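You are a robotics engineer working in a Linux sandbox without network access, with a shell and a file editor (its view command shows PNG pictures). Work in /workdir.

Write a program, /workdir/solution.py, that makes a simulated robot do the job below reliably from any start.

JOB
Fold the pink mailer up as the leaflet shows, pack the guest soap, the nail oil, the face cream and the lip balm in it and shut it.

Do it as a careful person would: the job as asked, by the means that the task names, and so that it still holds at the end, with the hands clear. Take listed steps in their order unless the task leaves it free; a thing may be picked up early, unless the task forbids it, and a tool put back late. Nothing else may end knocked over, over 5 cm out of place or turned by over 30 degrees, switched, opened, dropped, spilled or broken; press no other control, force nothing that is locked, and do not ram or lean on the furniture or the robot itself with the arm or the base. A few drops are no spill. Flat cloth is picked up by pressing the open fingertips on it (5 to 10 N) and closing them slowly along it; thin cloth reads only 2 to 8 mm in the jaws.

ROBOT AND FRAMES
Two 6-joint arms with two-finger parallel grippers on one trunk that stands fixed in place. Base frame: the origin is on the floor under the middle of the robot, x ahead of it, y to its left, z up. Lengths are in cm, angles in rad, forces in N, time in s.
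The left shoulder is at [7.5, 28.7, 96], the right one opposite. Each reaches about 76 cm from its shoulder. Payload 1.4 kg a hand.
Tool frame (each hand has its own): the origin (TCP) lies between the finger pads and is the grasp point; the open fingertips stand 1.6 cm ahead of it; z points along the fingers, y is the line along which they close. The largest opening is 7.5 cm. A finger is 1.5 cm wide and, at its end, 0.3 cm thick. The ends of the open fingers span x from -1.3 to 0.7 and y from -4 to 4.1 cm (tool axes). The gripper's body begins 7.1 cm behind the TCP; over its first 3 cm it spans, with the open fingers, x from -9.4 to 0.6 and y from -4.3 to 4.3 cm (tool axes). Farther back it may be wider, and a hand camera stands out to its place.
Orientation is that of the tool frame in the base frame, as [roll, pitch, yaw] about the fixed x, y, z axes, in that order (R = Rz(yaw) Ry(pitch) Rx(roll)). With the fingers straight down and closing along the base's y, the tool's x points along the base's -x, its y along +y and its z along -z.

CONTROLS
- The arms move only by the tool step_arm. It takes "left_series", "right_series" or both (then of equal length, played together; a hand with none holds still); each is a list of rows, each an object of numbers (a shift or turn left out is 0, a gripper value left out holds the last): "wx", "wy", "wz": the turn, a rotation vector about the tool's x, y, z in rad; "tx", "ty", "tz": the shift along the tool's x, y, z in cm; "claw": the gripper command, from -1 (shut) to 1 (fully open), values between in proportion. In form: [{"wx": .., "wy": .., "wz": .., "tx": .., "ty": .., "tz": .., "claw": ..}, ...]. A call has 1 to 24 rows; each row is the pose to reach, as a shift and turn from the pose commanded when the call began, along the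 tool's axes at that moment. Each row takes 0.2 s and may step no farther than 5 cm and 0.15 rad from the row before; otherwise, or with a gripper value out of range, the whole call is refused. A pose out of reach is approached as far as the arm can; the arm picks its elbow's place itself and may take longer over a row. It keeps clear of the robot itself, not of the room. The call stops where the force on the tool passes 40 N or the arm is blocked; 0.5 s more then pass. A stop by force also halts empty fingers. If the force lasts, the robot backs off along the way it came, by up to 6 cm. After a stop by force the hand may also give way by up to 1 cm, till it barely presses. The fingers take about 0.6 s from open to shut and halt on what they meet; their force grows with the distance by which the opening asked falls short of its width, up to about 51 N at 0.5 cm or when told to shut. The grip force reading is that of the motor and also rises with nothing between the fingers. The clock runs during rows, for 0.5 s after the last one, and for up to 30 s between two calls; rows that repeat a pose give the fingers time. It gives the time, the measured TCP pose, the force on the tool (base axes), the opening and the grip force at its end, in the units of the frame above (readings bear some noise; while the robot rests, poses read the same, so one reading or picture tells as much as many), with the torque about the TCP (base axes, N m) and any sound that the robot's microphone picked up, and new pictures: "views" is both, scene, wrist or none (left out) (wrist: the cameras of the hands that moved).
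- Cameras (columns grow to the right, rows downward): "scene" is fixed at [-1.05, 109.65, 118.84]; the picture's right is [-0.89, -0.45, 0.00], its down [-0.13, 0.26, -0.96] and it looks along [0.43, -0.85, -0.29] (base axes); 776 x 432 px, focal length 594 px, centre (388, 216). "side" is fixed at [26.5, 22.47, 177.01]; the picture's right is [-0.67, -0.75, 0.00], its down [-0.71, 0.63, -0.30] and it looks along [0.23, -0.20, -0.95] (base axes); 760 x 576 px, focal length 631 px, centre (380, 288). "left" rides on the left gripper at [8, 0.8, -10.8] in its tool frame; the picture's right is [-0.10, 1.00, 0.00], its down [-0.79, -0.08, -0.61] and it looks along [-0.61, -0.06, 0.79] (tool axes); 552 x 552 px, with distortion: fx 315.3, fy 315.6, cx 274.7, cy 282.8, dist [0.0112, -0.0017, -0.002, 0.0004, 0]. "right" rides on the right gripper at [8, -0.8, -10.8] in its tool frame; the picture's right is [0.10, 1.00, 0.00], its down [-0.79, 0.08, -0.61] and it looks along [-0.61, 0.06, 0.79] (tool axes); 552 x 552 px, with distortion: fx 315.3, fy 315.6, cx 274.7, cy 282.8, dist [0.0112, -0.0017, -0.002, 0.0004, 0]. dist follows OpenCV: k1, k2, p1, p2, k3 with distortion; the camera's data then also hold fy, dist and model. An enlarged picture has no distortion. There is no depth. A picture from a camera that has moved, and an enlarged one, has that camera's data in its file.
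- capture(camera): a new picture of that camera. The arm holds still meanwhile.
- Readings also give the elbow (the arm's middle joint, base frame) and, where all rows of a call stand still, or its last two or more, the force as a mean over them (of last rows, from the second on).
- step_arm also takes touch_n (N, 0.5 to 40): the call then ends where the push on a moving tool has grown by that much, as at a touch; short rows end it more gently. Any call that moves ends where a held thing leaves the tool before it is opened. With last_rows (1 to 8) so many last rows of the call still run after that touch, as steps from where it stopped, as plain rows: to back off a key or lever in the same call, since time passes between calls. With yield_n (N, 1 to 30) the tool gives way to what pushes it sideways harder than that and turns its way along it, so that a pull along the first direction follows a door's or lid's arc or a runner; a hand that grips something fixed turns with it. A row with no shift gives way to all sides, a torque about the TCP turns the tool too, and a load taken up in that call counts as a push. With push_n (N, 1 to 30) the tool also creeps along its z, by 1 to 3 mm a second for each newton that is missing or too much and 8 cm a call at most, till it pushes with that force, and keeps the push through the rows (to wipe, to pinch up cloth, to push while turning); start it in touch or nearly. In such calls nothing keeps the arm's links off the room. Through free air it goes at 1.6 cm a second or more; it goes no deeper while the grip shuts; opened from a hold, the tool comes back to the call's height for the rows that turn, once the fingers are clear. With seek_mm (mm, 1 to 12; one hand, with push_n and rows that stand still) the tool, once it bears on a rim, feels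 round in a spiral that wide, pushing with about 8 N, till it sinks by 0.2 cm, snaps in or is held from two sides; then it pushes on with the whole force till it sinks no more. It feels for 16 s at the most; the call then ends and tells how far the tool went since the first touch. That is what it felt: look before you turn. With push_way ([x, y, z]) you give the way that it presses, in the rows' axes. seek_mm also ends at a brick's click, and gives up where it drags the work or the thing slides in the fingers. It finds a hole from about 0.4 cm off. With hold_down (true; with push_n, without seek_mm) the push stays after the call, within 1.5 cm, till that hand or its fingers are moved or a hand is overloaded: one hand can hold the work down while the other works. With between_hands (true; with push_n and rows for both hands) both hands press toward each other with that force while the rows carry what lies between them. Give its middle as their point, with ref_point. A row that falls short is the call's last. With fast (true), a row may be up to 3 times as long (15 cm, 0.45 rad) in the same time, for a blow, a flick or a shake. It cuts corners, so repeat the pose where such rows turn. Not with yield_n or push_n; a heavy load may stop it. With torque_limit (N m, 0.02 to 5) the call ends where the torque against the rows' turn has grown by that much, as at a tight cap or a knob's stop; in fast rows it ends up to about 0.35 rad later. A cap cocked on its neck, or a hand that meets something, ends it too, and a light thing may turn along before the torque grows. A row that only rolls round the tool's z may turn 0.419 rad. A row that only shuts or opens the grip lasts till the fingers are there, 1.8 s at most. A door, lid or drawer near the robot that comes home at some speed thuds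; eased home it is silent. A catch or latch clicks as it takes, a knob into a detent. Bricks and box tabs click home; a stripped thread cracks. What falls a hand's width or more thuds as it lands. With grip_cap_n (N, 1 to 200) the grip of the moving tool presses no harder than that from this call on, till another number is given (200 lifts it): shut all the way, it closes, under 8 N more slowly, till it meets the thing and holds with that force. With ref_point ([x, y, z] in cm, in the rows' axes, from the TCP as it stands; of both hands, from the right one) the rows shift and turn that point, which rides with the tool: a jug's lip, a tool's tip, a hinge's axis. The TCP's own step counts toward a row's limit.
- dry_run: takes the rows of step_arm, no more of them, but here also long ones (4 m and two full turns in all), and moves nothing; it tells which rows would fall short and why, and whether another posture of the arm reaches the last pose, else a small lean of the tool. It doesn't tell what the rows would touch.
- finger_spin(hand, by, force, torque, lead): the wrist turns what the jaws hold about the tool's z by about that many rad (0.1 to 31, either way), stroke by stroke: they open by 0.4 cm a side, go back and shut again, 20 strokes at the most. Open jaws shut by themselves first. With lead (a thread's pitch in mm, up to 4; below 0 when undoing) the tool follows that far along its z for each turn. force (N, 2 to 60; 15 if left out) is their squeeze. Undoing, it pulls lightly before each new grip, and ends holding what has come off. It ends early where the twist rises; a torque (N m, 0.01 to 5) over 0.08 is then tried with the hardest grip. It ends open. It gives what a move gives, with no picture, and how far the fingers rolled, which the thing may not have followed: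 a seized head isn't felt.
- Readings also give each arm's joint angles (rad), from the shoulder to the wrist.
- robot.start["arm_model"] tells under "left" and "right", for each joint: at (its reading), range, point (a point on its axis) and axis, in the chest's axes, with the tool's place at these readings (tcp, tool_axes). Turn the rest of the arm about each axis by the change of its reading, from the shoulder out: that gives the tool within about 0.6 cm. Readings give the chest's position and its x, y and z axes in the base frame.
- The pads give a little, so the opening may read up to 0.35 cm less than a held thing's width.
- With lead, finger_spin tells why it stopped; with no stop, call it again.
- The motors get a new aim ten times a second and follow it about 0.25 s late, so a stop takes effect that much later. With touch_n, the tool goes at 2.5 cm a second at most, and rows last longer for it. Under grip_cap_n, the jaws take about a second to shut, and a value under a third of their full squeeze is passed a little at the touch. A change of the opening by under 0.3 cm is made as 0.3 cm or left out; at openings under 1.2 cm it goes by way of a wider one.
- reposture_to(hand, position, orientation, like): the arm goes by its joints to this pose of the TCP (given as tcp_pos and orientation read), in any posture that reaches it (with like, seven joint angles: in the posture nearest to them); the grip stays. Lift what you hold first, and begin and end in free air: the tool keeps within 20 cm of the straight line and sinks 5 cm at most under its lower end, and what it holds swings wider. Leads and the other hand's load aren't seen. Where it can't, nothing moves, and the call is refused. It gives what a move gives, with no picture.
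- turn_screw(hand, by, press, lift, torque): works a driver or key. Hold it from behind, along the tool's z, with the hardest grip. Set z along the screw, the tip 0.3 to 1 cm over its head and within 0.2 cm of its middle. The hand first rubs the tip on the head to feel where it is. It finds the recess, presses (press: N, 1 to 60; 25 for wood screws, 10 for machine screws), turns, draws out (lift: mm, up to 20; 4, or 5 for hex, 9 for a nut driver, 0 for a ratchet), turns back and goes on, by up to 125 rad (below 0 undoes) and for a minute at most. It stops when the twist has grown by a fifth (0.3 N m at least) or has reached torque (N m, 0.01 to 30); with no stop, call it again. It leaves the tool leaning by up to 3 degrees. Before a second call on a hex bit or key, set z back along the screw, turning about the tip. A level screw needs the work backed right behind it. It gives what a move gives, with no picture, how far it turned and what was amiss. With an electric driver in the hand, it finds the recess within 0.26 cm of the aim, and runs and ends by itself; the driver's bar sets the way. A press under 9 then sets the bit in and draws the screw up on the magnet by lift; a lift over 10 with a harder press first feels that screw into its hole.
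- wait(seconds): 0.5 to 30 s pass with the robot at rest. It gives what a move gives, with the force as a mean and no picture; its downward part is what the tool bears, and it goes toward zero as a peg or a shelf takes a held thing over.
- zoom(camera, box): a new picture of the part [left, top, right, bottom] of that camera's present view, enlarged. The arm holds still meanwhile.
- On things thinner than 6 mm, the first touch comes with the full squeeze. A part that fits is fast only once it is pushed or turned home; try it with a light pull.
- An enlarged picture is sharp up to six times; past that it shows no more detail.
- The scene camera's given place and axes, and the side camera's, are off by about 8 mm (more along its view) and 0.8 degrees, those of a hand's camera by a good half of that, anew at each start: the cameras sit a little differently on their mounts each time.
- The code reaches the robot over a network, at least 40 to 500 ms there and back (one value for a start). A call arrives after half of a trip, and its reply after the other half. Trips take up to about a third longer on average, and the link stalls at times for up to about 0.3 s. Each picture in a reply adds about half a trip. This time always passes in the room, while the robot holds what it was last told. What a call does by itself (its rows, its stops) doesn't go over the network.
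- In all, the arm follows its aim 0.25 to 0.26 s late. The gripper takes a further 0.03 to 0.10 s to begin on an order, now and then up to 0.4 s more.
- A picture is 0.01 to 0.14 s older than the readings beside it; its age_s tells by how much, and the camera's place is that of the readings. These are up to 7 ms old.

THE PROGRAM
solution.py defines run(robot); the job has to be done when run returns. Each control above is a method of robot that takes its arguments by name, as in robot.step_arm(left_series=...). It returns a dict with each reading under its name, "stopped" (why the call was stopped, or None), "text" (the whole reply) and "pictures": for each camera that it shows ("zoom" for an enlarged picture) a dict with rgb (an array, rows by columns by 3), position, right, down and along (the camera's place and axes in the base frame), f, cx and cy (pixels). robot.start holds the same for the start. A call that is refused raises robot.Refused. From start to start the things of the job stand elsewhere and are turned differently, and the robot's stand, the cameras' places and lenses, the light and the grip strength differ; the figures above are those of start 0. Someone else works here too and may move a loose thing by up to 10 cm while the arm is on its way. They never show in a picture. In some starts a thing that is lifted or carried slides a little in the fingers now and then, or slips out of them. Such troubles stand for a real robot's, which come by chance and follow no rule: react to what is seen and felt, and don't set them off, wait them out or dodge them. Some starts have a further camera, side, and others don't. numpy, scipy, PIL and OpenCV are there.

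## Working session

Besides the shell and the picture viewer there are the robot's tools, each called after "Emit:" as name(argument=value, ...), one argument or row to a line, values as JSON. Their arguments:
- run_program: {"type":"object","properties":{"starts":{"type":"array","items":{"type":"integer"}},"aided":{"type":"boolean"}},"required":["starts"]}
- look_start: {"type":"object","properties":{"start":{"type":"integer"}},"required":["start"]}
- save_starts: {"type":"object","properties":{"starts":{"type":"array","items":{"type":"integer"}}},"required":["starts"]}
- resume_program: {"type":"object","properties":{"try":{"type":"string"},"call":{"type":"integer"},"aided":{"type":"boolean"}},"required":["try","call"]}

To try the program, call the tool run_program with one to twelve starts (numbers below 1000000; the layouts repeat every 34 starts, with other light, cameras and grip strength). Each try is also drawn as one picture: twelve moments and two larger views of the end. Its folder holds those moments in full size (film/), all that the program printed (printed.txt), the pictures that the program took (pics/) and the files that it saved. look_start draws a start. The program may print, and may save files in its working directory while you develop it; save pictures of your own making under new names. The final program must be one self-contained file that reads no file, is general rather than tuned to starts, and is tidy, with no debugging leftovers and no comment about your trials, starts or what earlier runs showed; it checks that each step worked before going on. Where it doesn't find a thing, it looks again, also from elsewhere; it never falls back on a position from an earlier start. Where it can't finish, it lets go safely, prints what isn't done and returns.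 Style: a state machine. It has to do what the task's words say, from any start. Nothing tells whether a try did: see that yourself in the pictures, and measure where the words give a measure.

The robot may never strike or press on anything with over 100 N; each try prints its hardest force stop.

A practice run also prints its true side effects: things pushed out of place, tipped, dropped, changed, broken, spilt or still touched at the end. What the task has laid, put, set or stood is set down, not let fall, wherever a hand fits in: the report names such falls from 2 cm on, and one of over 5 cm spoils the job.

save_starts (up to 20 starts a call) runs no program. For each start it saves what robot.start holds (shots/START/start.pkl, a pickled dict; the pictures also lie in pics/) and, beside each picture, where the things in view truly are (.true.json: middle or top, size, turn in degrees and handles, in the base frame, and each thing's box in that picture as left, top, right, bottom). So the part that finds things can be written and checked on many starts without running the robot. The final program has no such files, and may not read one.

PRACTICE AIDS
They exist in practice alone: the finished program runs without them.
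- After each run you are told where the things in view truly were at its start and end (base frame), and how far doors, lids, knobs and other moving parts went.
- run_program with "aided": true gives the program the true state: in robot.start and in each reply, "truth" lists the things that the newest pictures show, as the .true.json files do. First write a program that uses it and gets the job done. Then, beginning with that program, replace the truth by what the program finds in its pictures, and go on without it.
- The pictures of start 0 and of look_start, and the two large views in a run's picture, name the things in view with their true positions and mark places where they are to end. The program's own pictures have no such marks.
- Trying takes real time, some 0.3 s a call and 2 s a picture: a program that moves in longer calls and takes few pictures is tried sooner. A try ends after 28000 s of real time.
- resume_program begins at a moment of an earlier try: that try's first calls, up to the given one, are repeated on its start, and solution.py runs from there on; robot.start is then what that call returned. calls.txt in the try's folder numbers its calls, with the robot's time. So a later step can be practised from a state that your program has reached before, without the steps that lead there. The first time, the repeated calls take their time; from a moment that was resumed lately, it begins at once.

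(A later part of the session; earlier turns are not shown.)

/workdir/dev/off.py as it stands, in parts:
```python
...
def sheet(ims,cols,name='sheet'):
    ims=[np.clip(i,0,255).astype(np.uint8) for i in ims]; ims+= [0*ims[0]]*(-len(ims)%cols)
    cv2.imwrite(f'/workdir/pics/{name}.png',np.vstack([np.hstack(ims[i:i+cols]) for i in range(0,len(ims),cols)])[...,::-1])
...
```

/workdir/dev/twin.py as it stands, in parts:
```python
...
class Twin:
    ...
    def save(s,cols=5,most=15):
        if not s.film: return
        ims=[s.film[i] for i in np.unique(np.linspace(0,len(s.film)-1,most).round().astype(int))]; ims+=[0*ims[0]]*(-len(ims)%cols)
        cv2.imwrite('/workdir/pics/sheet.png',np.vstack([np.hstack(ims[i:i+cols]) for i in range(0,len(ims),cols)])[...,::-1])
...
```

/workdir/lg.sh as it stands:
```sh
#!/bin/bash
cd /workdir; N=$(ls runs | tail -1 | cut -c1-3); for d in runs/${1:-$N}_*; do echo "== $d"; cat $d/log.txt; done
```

```bash
cd /workdir && ./lg.sh | grep -v 'track\|CHECK\|  fit' | cut -c1-170 | tail -n +141
```

```text
      98 l (38.30 26.70 -9.9) [0.1] front=79 back=36 err [-0.1  0.   0.1] jaw 3.46
      100 l (38.30 26.70 -9.9) [0.1] front=79 back=36 err [-0.3 -0.  -0. ] jaw 3.46
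219s  true (38.07 27.19 -9.6) front=79 back=36 missing 6 
   plan left -0.36 [18.6,-10.5,6.3] up[-2,2,10] cam[0,10,-2] hold [-0.6,-20.3,0.6] up[0,-7,7] cam[0,-7,-7] 5.2 call 108
      115 l (38.27 26.72 -9.7) [0.2] rw=6 lid=14 rbe=-4 front=79 back=138 err [0.1 0.1 0.2] jaw 2.48
      117 l (38.27 26.72 -9.7) [0.1] rw=7 lid=16 rbe=-7 front=79 back=140 err [-0.1  0.1 -0.1] jaw 2.48
      120 l (38.24 26.71 -9.5) [0.2] rw=1 rbe=-1 lid=6 back=81 err [-0.2 -0.  -0.3] jaw 2.46
264s  true (38.01 27.20 -9.1) rw=1 rbe=-1 lid=6 back=81 missing 6 
-- folding_ear ('left front ear', 155, 10)
   plan left -0.40 [-7.8,13.2,2.6] up[-7,6,5] cam[-7,-2,-7] hold [0.8,-12.1,0.5] up[-5,-1,8] cam[-8,-2,-5] 6.3 call 126
      134 l (39.87 26.04 -15.9) [0.2] lfe=27 rbe=-1 front=96 lo=-1 lt=1 rw=1 err [-1.4  0.8 -0.4] jaw 0.0
      137 l (40.20 25.97 -16.8) [0.2] lfe=17 rbe=-1 lt=1 li=1 rw=1 err [-0.1 -0.1 -0.2] jaw 0.0
310s  true (39.97 26.47 -16.4) lfe=17 rbe=-1 lt=1 li=1 rw=1 missing 6 
-- folding_ear ('left front ear', 155, 10)
   plan left -0.31 [-6.5,13.6,2.9] up[-5,5,7] cam[-8,-6,-1] hold [2.1,-14.6,0.6] up[-7,0,7] cam[-7,0,-7] 6.9 call 143
      150 l (40.21 26.02 -16.7) [0.2] lfe=163 rbe=-1 front=72 lt=1 rw=1 err [-1.  -0.5 -0.2] jaw 0.0
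      153 l (40.20 26.03 -16.8) [0.2] rbe=-1 lfe=97 lt=1 li=1 lbe=-1 err [-0. -0. -0.] jaw 0.0
347s  true (39.97 26.54 -16.4) rbe=-1 lfe=97 lt=1 li=1 lbe=-1 missing 6 
-- folding_ear ('left back ear', 155, 10)
      165 l (40.60 25.86 -16.9) [0.2] front=82 lfe=97 back=79 rbe=-1 lid=6 rw=1 err [0.4 0.  0.1] jaw 0.24
      167 l (42.66 21.44 26.6) [0.2] front=83 lfe=97 back=79 rbe=-1 lid=6 rw=1 err [-0.1  0.1 -0.1] jaw 0.24
      169 l (42.63 21.43 26.7) [0.1] front=83 lfe=97 back=78 rbe=-1 lid=6 rw=1 err [ 0.1  0.1 -0. ] jaw 3.54
      171 l (42.63 21.43 26.7) [0.1] front=83 lfe=97 lid=6 back=78 rw=1 rbe=-1 err [-0.1  0.2 -0.1] jaw 3.54
382s  true (42.43 21.95 27.0) front=83 lfe=97 lid=6 back=78 rw=1 rbe=-1 missing 6 
   plan left -0.52 [7.9,13.3,1.9] up[1,9,5] cam[-10,0,2] hold [2.5,-7.0,0.6] up[-7,1,8] cam[-8,1,-7] 6.2 call 179
      186 l (42.62 21.44 26.7) [0.1] lbe=155 lfe=97 rbe=-1 back=69 lt=1 front=83 err [0.5 0.1 0. ] jaw 0.0
      189 l (42.61 21.44 26.7) [0.1] lt=1 li=1 rbe=-1 lbe=93 lfe=97 back=69 err [-0.2 -0.1 -0.1] jaw 0.0
426s  true (42.41 21.96 27.1) lt=1 li=1 rbe=-1 lbe=93 lfe=97 back=69 missing 6 
-- raising_back (148, 10)
   plan left -0.47 [11.6,10.4,12.2] up[0,1,10] cam[0,-10,1] hold [2.0,-18.9,0.5] up[-6,0,8] cam[-8,0,-6] 3.5 call 195
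      202 l (42.63 21.50 27.1) [0.2] lfe=97 rbe=-1 lt=1 lbe=93 err [-0.   0.4 -0.6] jaw 2.49
      205 l (42.60 21.50 27.0) [0.2] rbe=-1 lid=29 rw=1 lbe=93 err [-0.1 -0.1 -0.3] jaw 2.49
468s  true (42.40 22.02 27.4) rbe=-1 lid=29 rw=1 lbe=93 missing 6 
-- folding_ear ('right front ear', 155, 10)
   plan right -0.91 [-7.6,-13.2,1.8] up[-9,-1,4] cam[-4,5,-8] hold [0.7,17.0,0.4] up[2,3,9] cam[-6,-8,3] 6.8 call 211
      218 r (42.71 21.50 27.4) [0.2] rfe=166 front=69 lbe=93 lfe=97 rbe=-1 err [-1.1  0.7  0.1] jaw 0.0
      221 r (42.70 21.50 27.4) [0.2] rfe=99 lbe=93 lfe=97 err [-0.3 -0.  -0.5] jaw 0.0
511s  true (42.50 22.02 27.8) rfe=99 lbe=93 lfe=97 missing 6 
-- folding_ear ('right back ear', 155, 10)
      233 l (42.74 21.40 27.1) [0.2] front=83 rfe=99 lfe=97 back=68 lbe=93 lid=30 rbe=-1 err [ 0.1  0.1 -0.2] jaw 0.23
      235 l (42.70 26.18 -8.0) [0.4] front=82 rfe=99 lfe=97 back=68 lbe=93 lid=30 rbe=-1 err [ 0.   0.2 -0. ] jaw 0.23
      237 l (42.70 26.18 -8.0) [0.1] front=82 rfe=99 lfe=97 back=69 lid=30 lbe=93 rbe=-1 err [-0.1  0.  -0.1] jaw 3.49
      239 l (42.70 26.18 -8.0) [0.1] front=82 rfe=99 lfe=97 lid=30 back=69 lbe=93 rw=1 err [-0.2 -0.1  0. ] jaw 3.49
552s  true (42.47 26.70 -7.7) front=82 rfe=99 lfe=97 lid=30 back=69 lbe=93 rw=1 missing 6 
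   plan right -0.99 [8.4,-13.2,1.7] up[-1,-8,6] cam[-9,-2,-4] hold [0.3,1.3,0.5] up[-6,1,8] cam[-8,1,-6] 4.4 call 247
      253 r (42.70 26.18 -8.0) [0.1] rbe=163 front=82 back=65 lfe=97 rw=1 rfe=99 lbe=93 lid=30 err [ 1.1 -0.3  0.3] jaw 0.0
      256 r (42.70 26.18 -8.0) [0.1] front=82 lfe=97 back=66 rbe=98 lbe=93 rfe=99 rw=1 err [-0.1 -0.1 -0.4] jaw 0.0
594s  true (42.47 26.70 -7.7) front=82 lfe=97 back=66 rbe=98 lbe=93 rfe=99 rw=1 missing 6 
== runs/034_start4
true (42.24 14.58 -4.6) est (41.24 14.65 -4.7) edge 27.0
-- turning_page ()
   plan left -0.38 [-8.4,-4.7,0.6] up[-2,0,10] cam[0,10,0] hold [13.8,-10.7,0.7] up[-2,-7,7] cam[-2,-6,-8] 6.8 call 44
      49 l (42.27 14.60 -4.9) [0.2]  err [ 0.3  0.2 -0.1] jaw 7.5
      52 l (42.53 14.85 -5.7) [0.3] back=1 err [ 1.4 -0.2  0.6] jaw 2.42
      54 l (42.53 14.85 -5.7) [0.3] back=1 err [ 1.2 -0.2  0.3] jaw 0.0
      57 l (42.53 14.85 -5.7) [0.3] back=1 err [-0.1  0.1 -0.2] jaw 0.0
      61 l (42.50 14.84 -5.6) [0.2] back=1 err [-0.   0.1  0.1] jaw 0.0
      64 l (42.50 14.84 -5.6) [0.2] back=1 err [-0.   0.1 -0.1] jaw 4.5
138s  true (41.50 14.91 -5.7) back=1 missing 6 
-- turning_page ()
   plan left -0.46 [-8.4,-5.6,0.4] up[-1,0,10] cam[0,10,0] hold [12.2,-10.0,0.5] up[1,-4,9] cam[-2,9,5] 4.8 call 70
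      75 l (42.50 14.85 -5.6) [0.3] back=2 err [ 0.3  0.2 -0.1] jaw 7.5
      78 l (45.39 14.69 -6.5) [5.1] front=6 back=58 err [-0.1 -0.   0.2] jaw 2.66
      80 l (47.19 14.49 -6.0) [5.7] front=-1 back=78 err [ 0.4 -0.   0.1] jaw 0.24
      83 l (44.00 14.84 -6.1) [3.9] front=46 back=40 err [ 0.6 -0.   0.8] jaw 0.24
      87 l (42.90 15.00 -6.1) [0.3] front=107 back=36 err [0.4 0.1 0.4] jaw 0.24
      90 l (43.12 15.02 -4.6) [0.1] front=61 back=36 err [-0.1  0.1 -0.1] jaw 4.48
199s  true (42.12 15.09 -4.7) front=61 back=36 missing 6 
-- raising_front (150, 10)
   plan left -0.38 [-8.6,5.0,3.8] up[1,0,10] cam[0,-10,0] hold [2.7,-14.2,0.3] up[-2,1,10] cam[-9,4,-2] 6.8 call 96
      102 l (43.20 15.04 -4.8) [0.1] front=136 lfe=-2 rfe=-2 back=36 err [-1.5  0.2 -0.6] jaw 2.53
      105 l (43.20 15.06 -4.8) [0.2] front=80 rfe=-1 lfe=-1 back=36 err [-0.  -0.1 -0.1] jaw 2.51
237s  true (42.20 15.13 -4.9) front=80 rfe=-1 lfe=-1 back=36 missing 6 
-- raising_back (148, 10)
      116 l (43.04 15.00 -5.2) [0.1] front=80 lfe=-1 rfe=-1 back=36 err [-0.1  0.  -0.2] jaw 0.23
      118 l (37.66 13.60 8.3) [0.4] front=77 lfe=-1 rfe=-1 back=36 err [ 0.2 -0.1 -0. ] jaw 0.22
      120 l (37.64 13.60 8.3) [0.1] front=77 lfe=-1 rfe=-1 back=36 err [-0.1  0.1 -0. ] jaw 3.51
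      122 l (37.64 13.60 8.3) [0.1] front=77 lfe=-1 rfe=-1 back=36 err [ 0.1  0.1 -0. ] jaw 3.51
265s  true (36.63 13.67 8.2) front=77 lfe=-1 rfe=-1 back=36 missing 6 
   plan left -0.47 [18.0,10.6,6.6] up[0,0,10] cam[0,-10,0] hold [-0.6,-17.1,0.4] up[2,-3,9] cam[-5,8,4] 6.6 call 130
      137 l (37.53 13.57 8.9) [0.2] lw=11 lfe=-1 rbe=-3 rfe=-1 err [ 0.1  0.3 -0. ] jaw 2.49
      140 l (37.50 13.60 9.0) [0.1] lw=2 rfe=-1 rbe=-1 lid=1 lbe=-1 err [-0.1  0.  -0.2] jaw 2.47
310s  true (36.49 13.67 8.9) lw=2 rfe=-1 rbe=-1 lid=1 lbe=-1 missing 6 
-- folding_ear ('left front ear', 155, 10)
   plan left -0.46 [-8.2,13.2,2.0] up[-1,9,3] cam[-7,2,-7] hold [0.0,-4.6,0.5] up[-6,0,8] cam[-8,0,-6] 5.8 call 146
      154 l (37.52 13.56 8.8) [0.1] lfe=168 front=68 back=81 rfe=-1 rbe=-1 lbe=-1 err [-1.2 -0.2  0.1] jaw 0.0
      157 l (37.52 13.58 8.9) [0.1] front=68 lfe=100 back=81 rfe=-1 rbe=-1 lbe=-1 err [-0.1 -0.   0. ] jaw 0.0
353s  true (36.51 13.65 8.8) front=68 lfe=100 back=81 rfe=-1 rbe=-1 lbe=-1 missing 6 
-- raising_front (150, 10)
   plan right -0.28 [-7.6,-6.2,4.9] up[-4,-1,9] cam[1,-10,-1] hold [-0.5,10.7,0.5] up[0,4,9] cam[1,-9,4] 6.5 call 163
      171 r (38.44 13.77 12.0) [0.2] rfe=-1 lfe=100 lbe=-1 front=81 rbe=-1 err [-2.5 -1.8 -2.8] jaw 2.51
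TROUBLE the right hand has lost the card
388s  true (37.48 13.80 12.0) lfe=100 rfe=-1 lbe=-1 front=80 lw=2 missing 6 
-- folding_ear ('left back ear', 155, 10)
   plan left -0.70 [7.7,13.2,2.1] up[4,5,8] cam[-1,-8,5] hold [2.1,-10.7,0.6] up[-7,-2,7] cam[-7,-2,-7] 6.8 call 179
      185 l (38.46 13.73 12.0) [0.1] lbe=155 rbe=-1 back=68 rfe=-1 lfe=100 lw=2 err [ 0.9 -0.2  0.7] jaw 0.0
      188 l (38.47 13.73 12.0) [0.1] rbe=-1 rfe=-1 lbe=93 lfe=100 lw=2 err [-0.1  0.   0. ] jaw 0.0
425s  true (37.46 13.81 11.9) rbe=-1 rfe=-1 lbe=93 lfe=100 lw=2 missing 6 
-- folding_ear ('right front ear', 155, 10)
   plan right -0.52 [-8.1,-13.2,2.3] up[-4,-8,5] cam[-9,4,-2] hold [0.8,14.5,0.3] up[1,2,10] cam[-3,-9,2] 6.6 call 194
      201 r (38.51 13.80 12.4) [0.2] rfe=168 front=69 lbe=93 lfe=100 rbe=-1 err [-1.3  0.3 -0.2] jaw 0.0
      204 r (38.50 13.80 12.4) [0.2] lbe=93 rfe=101 lfe=100 rbe=-1 err [-0.2 -0.1 -0.3] jaw 0.0
464s  true (37.49 13.87 12.3) lbe=93 rfe=101 lfe=100 rbe=-1 missing 6 
-- folding_ear ('right back ear', 155, 10)
   plan right -0.82 [8.1,-13.2,1.8] up[-4,-8,4] cam[-9,3,-3] hold [-0.5,7.1,0.4] up[-4,0,9] cam[-9,0,-4] 6.7 call 210
   [call 214 ] left hand out of reach, approached as far as the arm can: row 11 (row 11: the arm would meet the robot's body; short by 0.6 cm and 0.017 rad)
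TROUBLE a move was cut short: out of reach
483s  true (37.49 13.87 12.3) lfe=100 lbe=93 front=69 back=68 lw=1 rfe=101 lid=1 missing 6 
```

```bash
cd /workdir; cat dev/f6.py; for n in 031 032 033; do ./lg.sh $n | grep -v 'track\|CHECK\|  fit' | cut -c1-170; done | head -70
```

```text
def probing(mailer,random,H,down,lean,pace,split):
    st=Stroke(mailer,random,400); pitch,twist=st.between(-25,25),st.either(0,180); st.costs+=np.abs(pitch)/60
    crease,panel,lying,edge,away='back','front','back',front_edge(st),-EX; st.hold_area=((9,-12),(13,12))
    def move(now,f,gap=0.,up=0.,**k):
        shape=mailer.changed({crease:now},lying=lying); tip=apply(shape.frame(panel),edge)-CARD/2*EZ+gap*away+up*EZ
        st.add(shape=shape,pose=hand_pose(tip,heading_of(away),lean,pitch,twist,WIDE/2),opening=WIDE,force=-f[0]*away+f[1]*EZ,touched=NAMES,**k)
    if split is None: move(0,(0,0),-6,5)
    move(0,(0,0),.7,2.5); move(0,(0,0),.7,0,pace=.7); move(0,(0,-2.5),.7); move(0,(2.5,-2.5),pace=.4); move(0,(H,-down),pace=.8,dwell=.1); move(0,(H,0),pace=pace)
    move(12,(H,.5),pace=pace,dwell=.1); move(0,(H,0),pace=.8); move(0,(0,0),pace=1.5); move(0,(0,0),.7,2.5)
    return st
def main(robot):
    b=restore(robot,CK); rig=b.rig; out=[]
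    def follow(hand,poses,openings,forces=(0,0,0)):
        Bench.follow(b,hand,poses,openings,forces)
        if not b.watch: return
        tip=(poses[-1]@[0,0,TIP,1])[:3]; out.append(np.round(((b.rig.arms[hand].pose@[0,0,TIP,1])[:3]-tip)@b.mailer.pose[:3,:3],2)[::2])
        if len(out)==1:
            out.append(np.round(rig.reply[hand+'_wrist_force']@b.mailer.pose[:3,:3])[::2]); return
        T=zoom(rig.robot,'scene',tip-3.7*b.mailer.pose[:3,0]*(len(out)==3),14 if len(out)==3 else 40)['truth']; p=true_place(T); out.append(brief(true_angles(T)))
        if len(out)>4 and p is not None: P=b.off@on_table(p); follow.place=np.array([*P[:2,3],np.arctan2(P[1,0],P[0,0])])
    b.follow=follow; follow.place=b.mailer.place; b.watch=1
    S=lambda *a: probing(b.mailer,np.random.default_rng(3),*a)
    st=S(9,3,6,.4,None); P=Planner(rig,st); p=P.plan(b.mailer.place); st=S(9,3,6,.4,0)
    log(plan_text(st,p)); b.hold(OTHER[p.hand],*p.hold); b.approach(p.hand,b.mailer.pose@st.keys[0].pose[p.way][None],WIDE)
    for H,down,lean,pace in itertools.product((7,10),(2.5,6),(5,12),(.5,2)):
        out.clear(); b.play(S(H,down,lean,pace,0),p.hand,p.way); d=follow.place-b.mailer.place; b.mailer=b.mailer.changed(place=follow.place)
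        log(rig.robot.n,(H,down,lean,pace),*out[:4],pp(d) if np.abs(d*[1,1,15]).max()>.25 else '')
== runs/031_start4
   plan left -0.11 [-8.4,4.9,0.4] up[-1,0,10] cam[0,-10,0] hold [9.6,2.0,0.6] up[-3,-6,7] cam[-4,-7,-7] 5.6
    7 (4, 6, 0.3)  err [ 3.5 -0.1  1.2]
    11 (4, 6, 1.5)  err [ 3.4 -0.2  1.3]
    16 (4, 15, 0.3)  err [ 3.4 -0.1  1.7]
    20 (4, 15, 1.5)  err [ 3.4 -0.1  1.7]
    25 (7, 6, 0.3)  err [ 6.1 -0.3  2.4]
    29 (7, 6, 1.5) back=11 front=4 lo=1 err [0.4 0.1 0.2]
      moved (0.07 0.00 -0.1) front=1
    34 (7, 15, 0.3) back=11 front=4 lo=2 err [0.4 0.2 0.2]
      moved (0.06 -0.00 0.2) front=1
    38 (7, 15, 1.5)  err [ 5.6 -0.3  3. ]
   plan left -0.00 [-7.4,11.2,0.4] up[0,1,10] cam[-10,0,0] hold [-4.8,-8.9,0.5] up[-4,3,9] cam[-7,6,-5] 5.3
    49 (4, 6, 0.3) lfe=14 err [-0.3 -0.2 -0. ]
      moved (0.02 0.00 0.1) lfe=1
    53 (4, 6, 1.5) lfe=15 err [-0.2 -0.2 -0. ]
      moved (0.00 0.00 0.0) lfe=2
    57 (4, 15, 0.3) lfe=15 err [-0.2 -0.2 -0. ]
      moved (0.00 0.00 0.0) lfe=3
    61 (4, 15, 1.5) lfe=17 err [-0.3 -0.4  0. ]
      moved (0.00 0.00 0.0) lfe=4
   [call 64 ] left hand out of reach, approached as far as the arm can: row 17 (row 17: the arm would meet the other arm; short by 0.3 cm and 0.0 rad)
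Traceback (most recent call last):
  File "solution.py", line 1659, in run
    try: main(robot)
         ~~~~^^^^^^^
  File "solution.py", line 1714, in main
    follow.tag=(H,lean,pace); b.play(S(H,lean,pace),p.hand,p.way); d=follow.place-b.mailer.place; b.mailer=b.mailer.changed(place=follow.place)
                              ~~~~~~^^^^^^^^^^^^^^^^^^^^^^^^^^^^^
  File "solution.py", line 1427, in play
    self.follow(hand, self.mailer.pose @ poses, openings, forces @ self.mailer.pose[:3, :3].T)
    ~~~~~~~~~~~^^^^^^^^^^^^^^^^^^^^^^^^^^^^^^^^^^^^^^^^^^^^^^^^^^^^^^^^^^^^^^^^^^^^^^^^^^^^^^^
  File "solution.py", line 1702, in follow
    Bench.follow(b,hand,poses,openings,forces)
    ~~~~~~~~~~~~^^^^^^^^^^^^^^^^^^^^^^^^^^^^^^
  File "solution.py", line 1385, in follow
    self.rig.play({hand: np.c_[q + yielding(hand, q, forces), np.broadcast_to(openings, len(q))]})
    ~~~~~~~~~~~~~^^^^^^^^^^^^^^^^^^^^^^^^^^^^^^^^^^^^^^^^^^^^^^^^^^^^^^^^^^^^^^^^^^^^^^^^^^^^^^^^^
  File "solution.py", line 858, in play
    raise Trouble(f'a move was cut short: {self.reply["stopped"] or "out of reach"}')
<run_path>.Trouble: a move was cut short: out of reach

== runs/032_start4
   plan left -0.81 [-8.4,4.9,0.4] up[-1,0,10] cam[0,-10,0] hold [11.1,2.4,0.6] up[-3,-6,7] cam[-3,-6,-7] 4.8
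9 (7, 2.5, 5, 0.5) [0.44 0.11] [-6. -2.] [5.5  2.47]  
14 (7, 2.5, 5, 2) [ 0.33 -0.03] [-8. -1.] [0.4  0.27] back=12 front=4 
19 (7, 2.5, 12, 0.5) [ 0.33 -0.05] [-7. -1.] [0.4 0.2] back=11 front=4 
24 (7, 2.5, 12, 2) [0.41 0.27] [-8. -1.] [0.47 0.28] back=11 front=4 
29 (7, 6, 5, 0.5) [ 0.43 -0.15] [-8.  4.] [0.51 0.13] back=12 front=4 
34 (7, 6, 5, 2) [ 0.35 -0.17] [-7.  5.] [0.47 0.22] back=12 front=4 
39 (7, 6, 12, 0.5) [ 0.34 -0.08] [-6.  2.] [0.41 0.2 ] back=12 front=4 
44 (7, 6, 12, 2) [ 0.27 -0.09] [-7.  4.] [0.36 0.17] back=12 front=4 
49 (10, 2.5, 5, 0.5) [0.89 0.14] [-9. -0.] [1.01 0.37] back=12 front=5 (0.50 -0.02 -0.5)
54 (10, 2.5, 5, 2) [0.45 0.03] [-9. -1.] [0.73 0.36] back=12 front=5 
59 (10, 2.5, 12, 0.5) [0.49 0.29] [-9. -2.] [8.2  4.49]  
64 (10, 2.5, 12, 2) [0.43 0.02] [-8. -1.] [0.79 0.34] back=11 front=5 (0.30 -0.05 -0.6)
69 (10, 6, 5, 0.5) [ 0.48 -0.04] [-9.  0.] [0.61 0.3 ] back=12 front=5 lo=1 
74 (10, 6, 5, 2) [ 0.44 -0.09] [-9.  1.] [0.65 0.38] back=12 front=5 lo=1 
79 (10, 6, 12, 0.5) [0.41 0.15] [-7. -0.] [0.57 0.31] back=11 front=5 lo=1 
84 (10, 6, 12, 2) [0.38 0.2 ] [-10.   0.] [0.59 0.46] back=11 front=5 lo=1 
== runs/033_start2
   plan left -0.77 [-8.4,-4.3,0.4] up[-1,0,10] cam[0,-10,0] hold [11.8,-7.8,0.7] up[-2,-7,6] cam[-2,-6,-8] 6.4
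9 (7, 2.5, 5, 0.5) [ 0.37 -0.03] [-8.  0.] [0.44 0.25] front=4 back=11 
14 (7, 2.5, 5, 2) [0.57 0.08] [-7. -1.] [0.64 0.23] front=4 back=12 (0.38 0.15 -0.8)
19 (7, 2.5, 12, 0.5) [0.39 0.23] [-7. -0.] [0.47 0.28] front=4 back=11 
24 (7, 2.5, 12, 2) [0.47 0.26] [-5. -0.] [0.6  0.54] front=4 back=12 ro=1 (0.30 -0.03 -0.6)
29 (7, 6, 5, 0.5) [ 0.44 -0.02] [-7.  5.] [0.51 0.19] front=4 back=12 
34 (7, 6, 5, 2) [ 0.4  -0.06] [-7.  2.] [0.52 0.27] front=4 back=12 ro=1 (0.26 0.03 -0.2)
39 (7, 6, 12, 0.5) [ 0.24 -0.02] [-9.  7.] [0.3  0.07] front=4 back=11 ro=1 
44 (7, 6, 12, 2) [-0.17 -0.08] [-6.  6.] [0.5  0.44] front=4 back=12 ro=1 
```

```bash
cd /workdir && ls runs/034_start0/pics | head -60 | tr '\n' ' '; python - <<'E'
from PIL import Image, ImageDraw
import glob
fs=[]
for r,cs in (('034_start0',(49,52,76)),('034_start15',(49,52,75)),('034_start4',(49,52,75))):
    for c in cs:
        g=glob.glob(f'/workdir/runs/{r}/pics/{c:03d}*zoom*.png'); fs+=g
W=Image.new('RGB',(3*560,3*312))
for k,f in enumerate(fs):
    i=Image.open(f).convert('RGB').resize((560,312)); ImageDraw.Draw(i).text((3,3),f[14:],fill='yellow'); W.paste(i,(k%3*560,k//3*312))
W.save('/workdir/pics/sheet.png'); print(len(fs))
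E
```

```text
000_left.json 000_left.png 000_right.json 000_right.png 000_scene.json 000_scene.png 000_side.json 000_side.png 006_left.json 006_left.png 008_left.json 008_left.png 011_left.json 011_left.png 015_left.json 015_left.png 018_left.json 018_left.png 020_left.json 020_left.png 023_left.json 023_left.png 025_left.json 025_left.png 028_left.json 028_left.png 030_left.json 030_left.png 033_left.json 033_left.png 037_right.json 037_right.png 040_right.json 040_right.png 042_right.json 042_right.png 045_right.json 045_right.png 047_right.json 047_right.png 051_right.json 051_right.png 053_right.json 053_right.png 056_right.json 056_right.png 063_zoom.json 063_zoom.png 067_zoom.json 067_zoom.png 070_zoom.json 070_zoom.png 074_zoom.json 074_zoom.png 079_zoom.json 079_zoom.png 083_zoom.json 083_zoom.png 084_zoom.json 084_zoom.png 0
```

```bash
cd /workdir; python - <<'E'
from PIL import Image, ImageDraw
import glob
fs=[]
for r,cs in (('034_start0',(0,1,10)),('034_start15',(0,1,10)),('034_start4',(0,1,10))):
    g=sorted(glob.glob(f'/workdir/runs/{r}/pics/*zoom*.png')); fs+=[g[c] for c in cs]
W=Image.new('RGB',(3*620,3*345))
for k,f in enumerate(fs):
    i=Image.open(f).convert('RGB').resize((620,345)); ImageDraw.Draw(i).text((3,3),f[14:],fill='yellow'); W.paste(i,(k%3*620,k//3*345))
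W.save('/workdir/pics/sheet.png'); print(len(fs))
E
sed -n 44,54p runs/034_start0/calls.txt | cut -c1-250
```

```text
9
44 81.2 s capture
45 86.4 s step_arm
46 89.3 s step_arm
47 94.3 s step_arm
48 97.5 s step_arm
49 97.6 s zoom
50 103.6 s step_arm
51 107.4 s step_arm
52 107.5 s zoom
53 110.1 s step_arm
54 110.2 s zoom
```

View /workdir/pics/sheet.png

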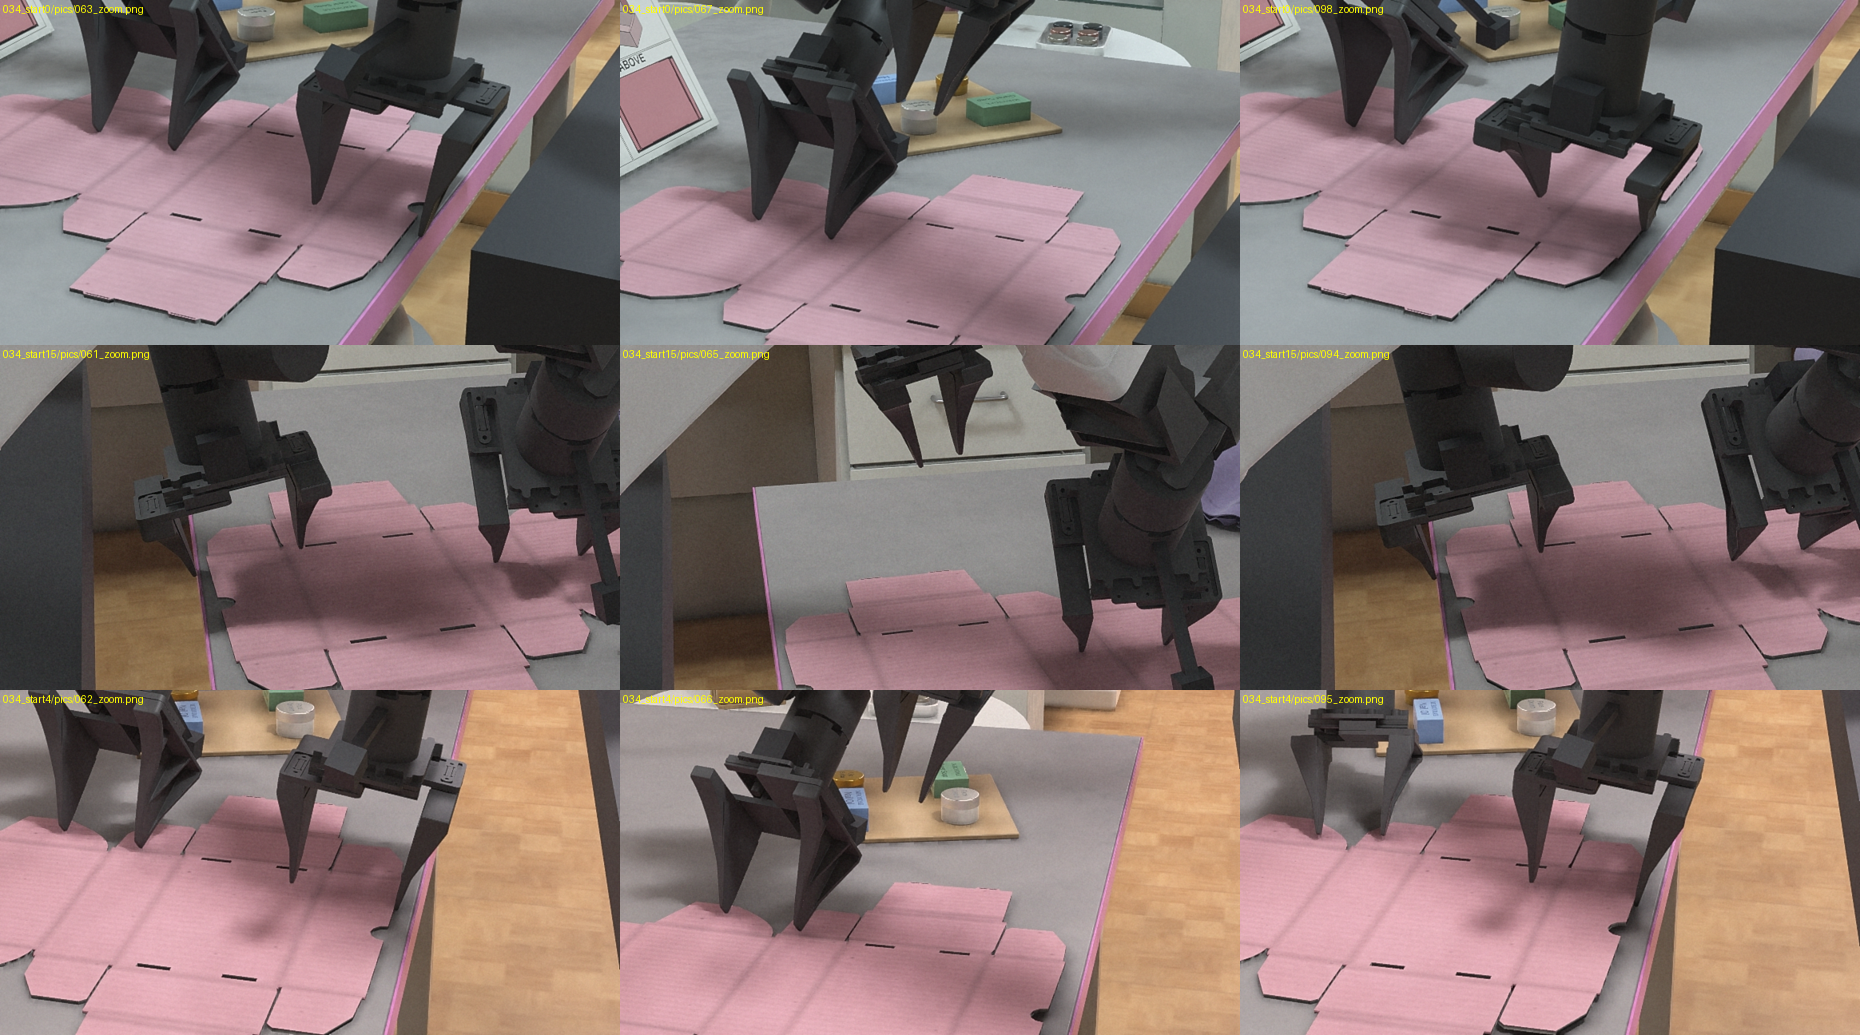

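```bash
cd /workdir && cat > dev/zs.py <<'E'
# python dev/zs.py COLS W RUN:call,call RUN:call ...  -> pics/sheet.png of the pictures taken at these calls
import sys,glob
from PIL import Image, ImageDraw
cols,w=int(sys.argv[1]),int(sys.argv[2]); fs=[]
for a in sys.argv[3:]:
    r,cs=a.split(':'); r=sorted(glob.glob(f'/workdir/runs/{r}*'),key=len)[0]
    calls=[int(l.split()[0]) for l in open(r+'/calls.txt') if l.split()[-1] in('zoom','capture')]
    g=sorted((f for f in glob.glob(r+'/pics/*.png') if int(f.split('/')[-1].split('_')[0])),key=lambda f:int(f.split('/')[-1].split('_')[0]))
    m=dict(zip(calls[::-1],g[::-1]))
    for c in cs.split(','):
        lo,hi=map(int,(c+'-'+c).split('-')[:2]); fs+=[(f'{r[14:]}:{k}',m[k]) for k in range(lo,hi+1) if k in m]
ims=[Image.open(f).convert('RGB') for _,f in fs]; h=max(int(i.size[1]*w/i.size[0]) for i in ims)
W=Image.new('RGB',(w*cols,h*-(-len(ims)//cols)))
for k,((t,f),i) in enumerate(zip(fs,ims)):
    i=i.resize((w,int(i.size[1]*w/i.size[0])),Image.LANCZOS); ImageDraw.Draw(i).text((3,3),t,fill='yellow'); W.paste(i,(k%cols*w,k//cols*h))
W.save('/workdir/pics/sheet.png'); print(len(ims))
E
python dev/zs.py 3 600 034_start18:158,161,174 034_start2:134,137 034_start4:171
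```

```text
6
```

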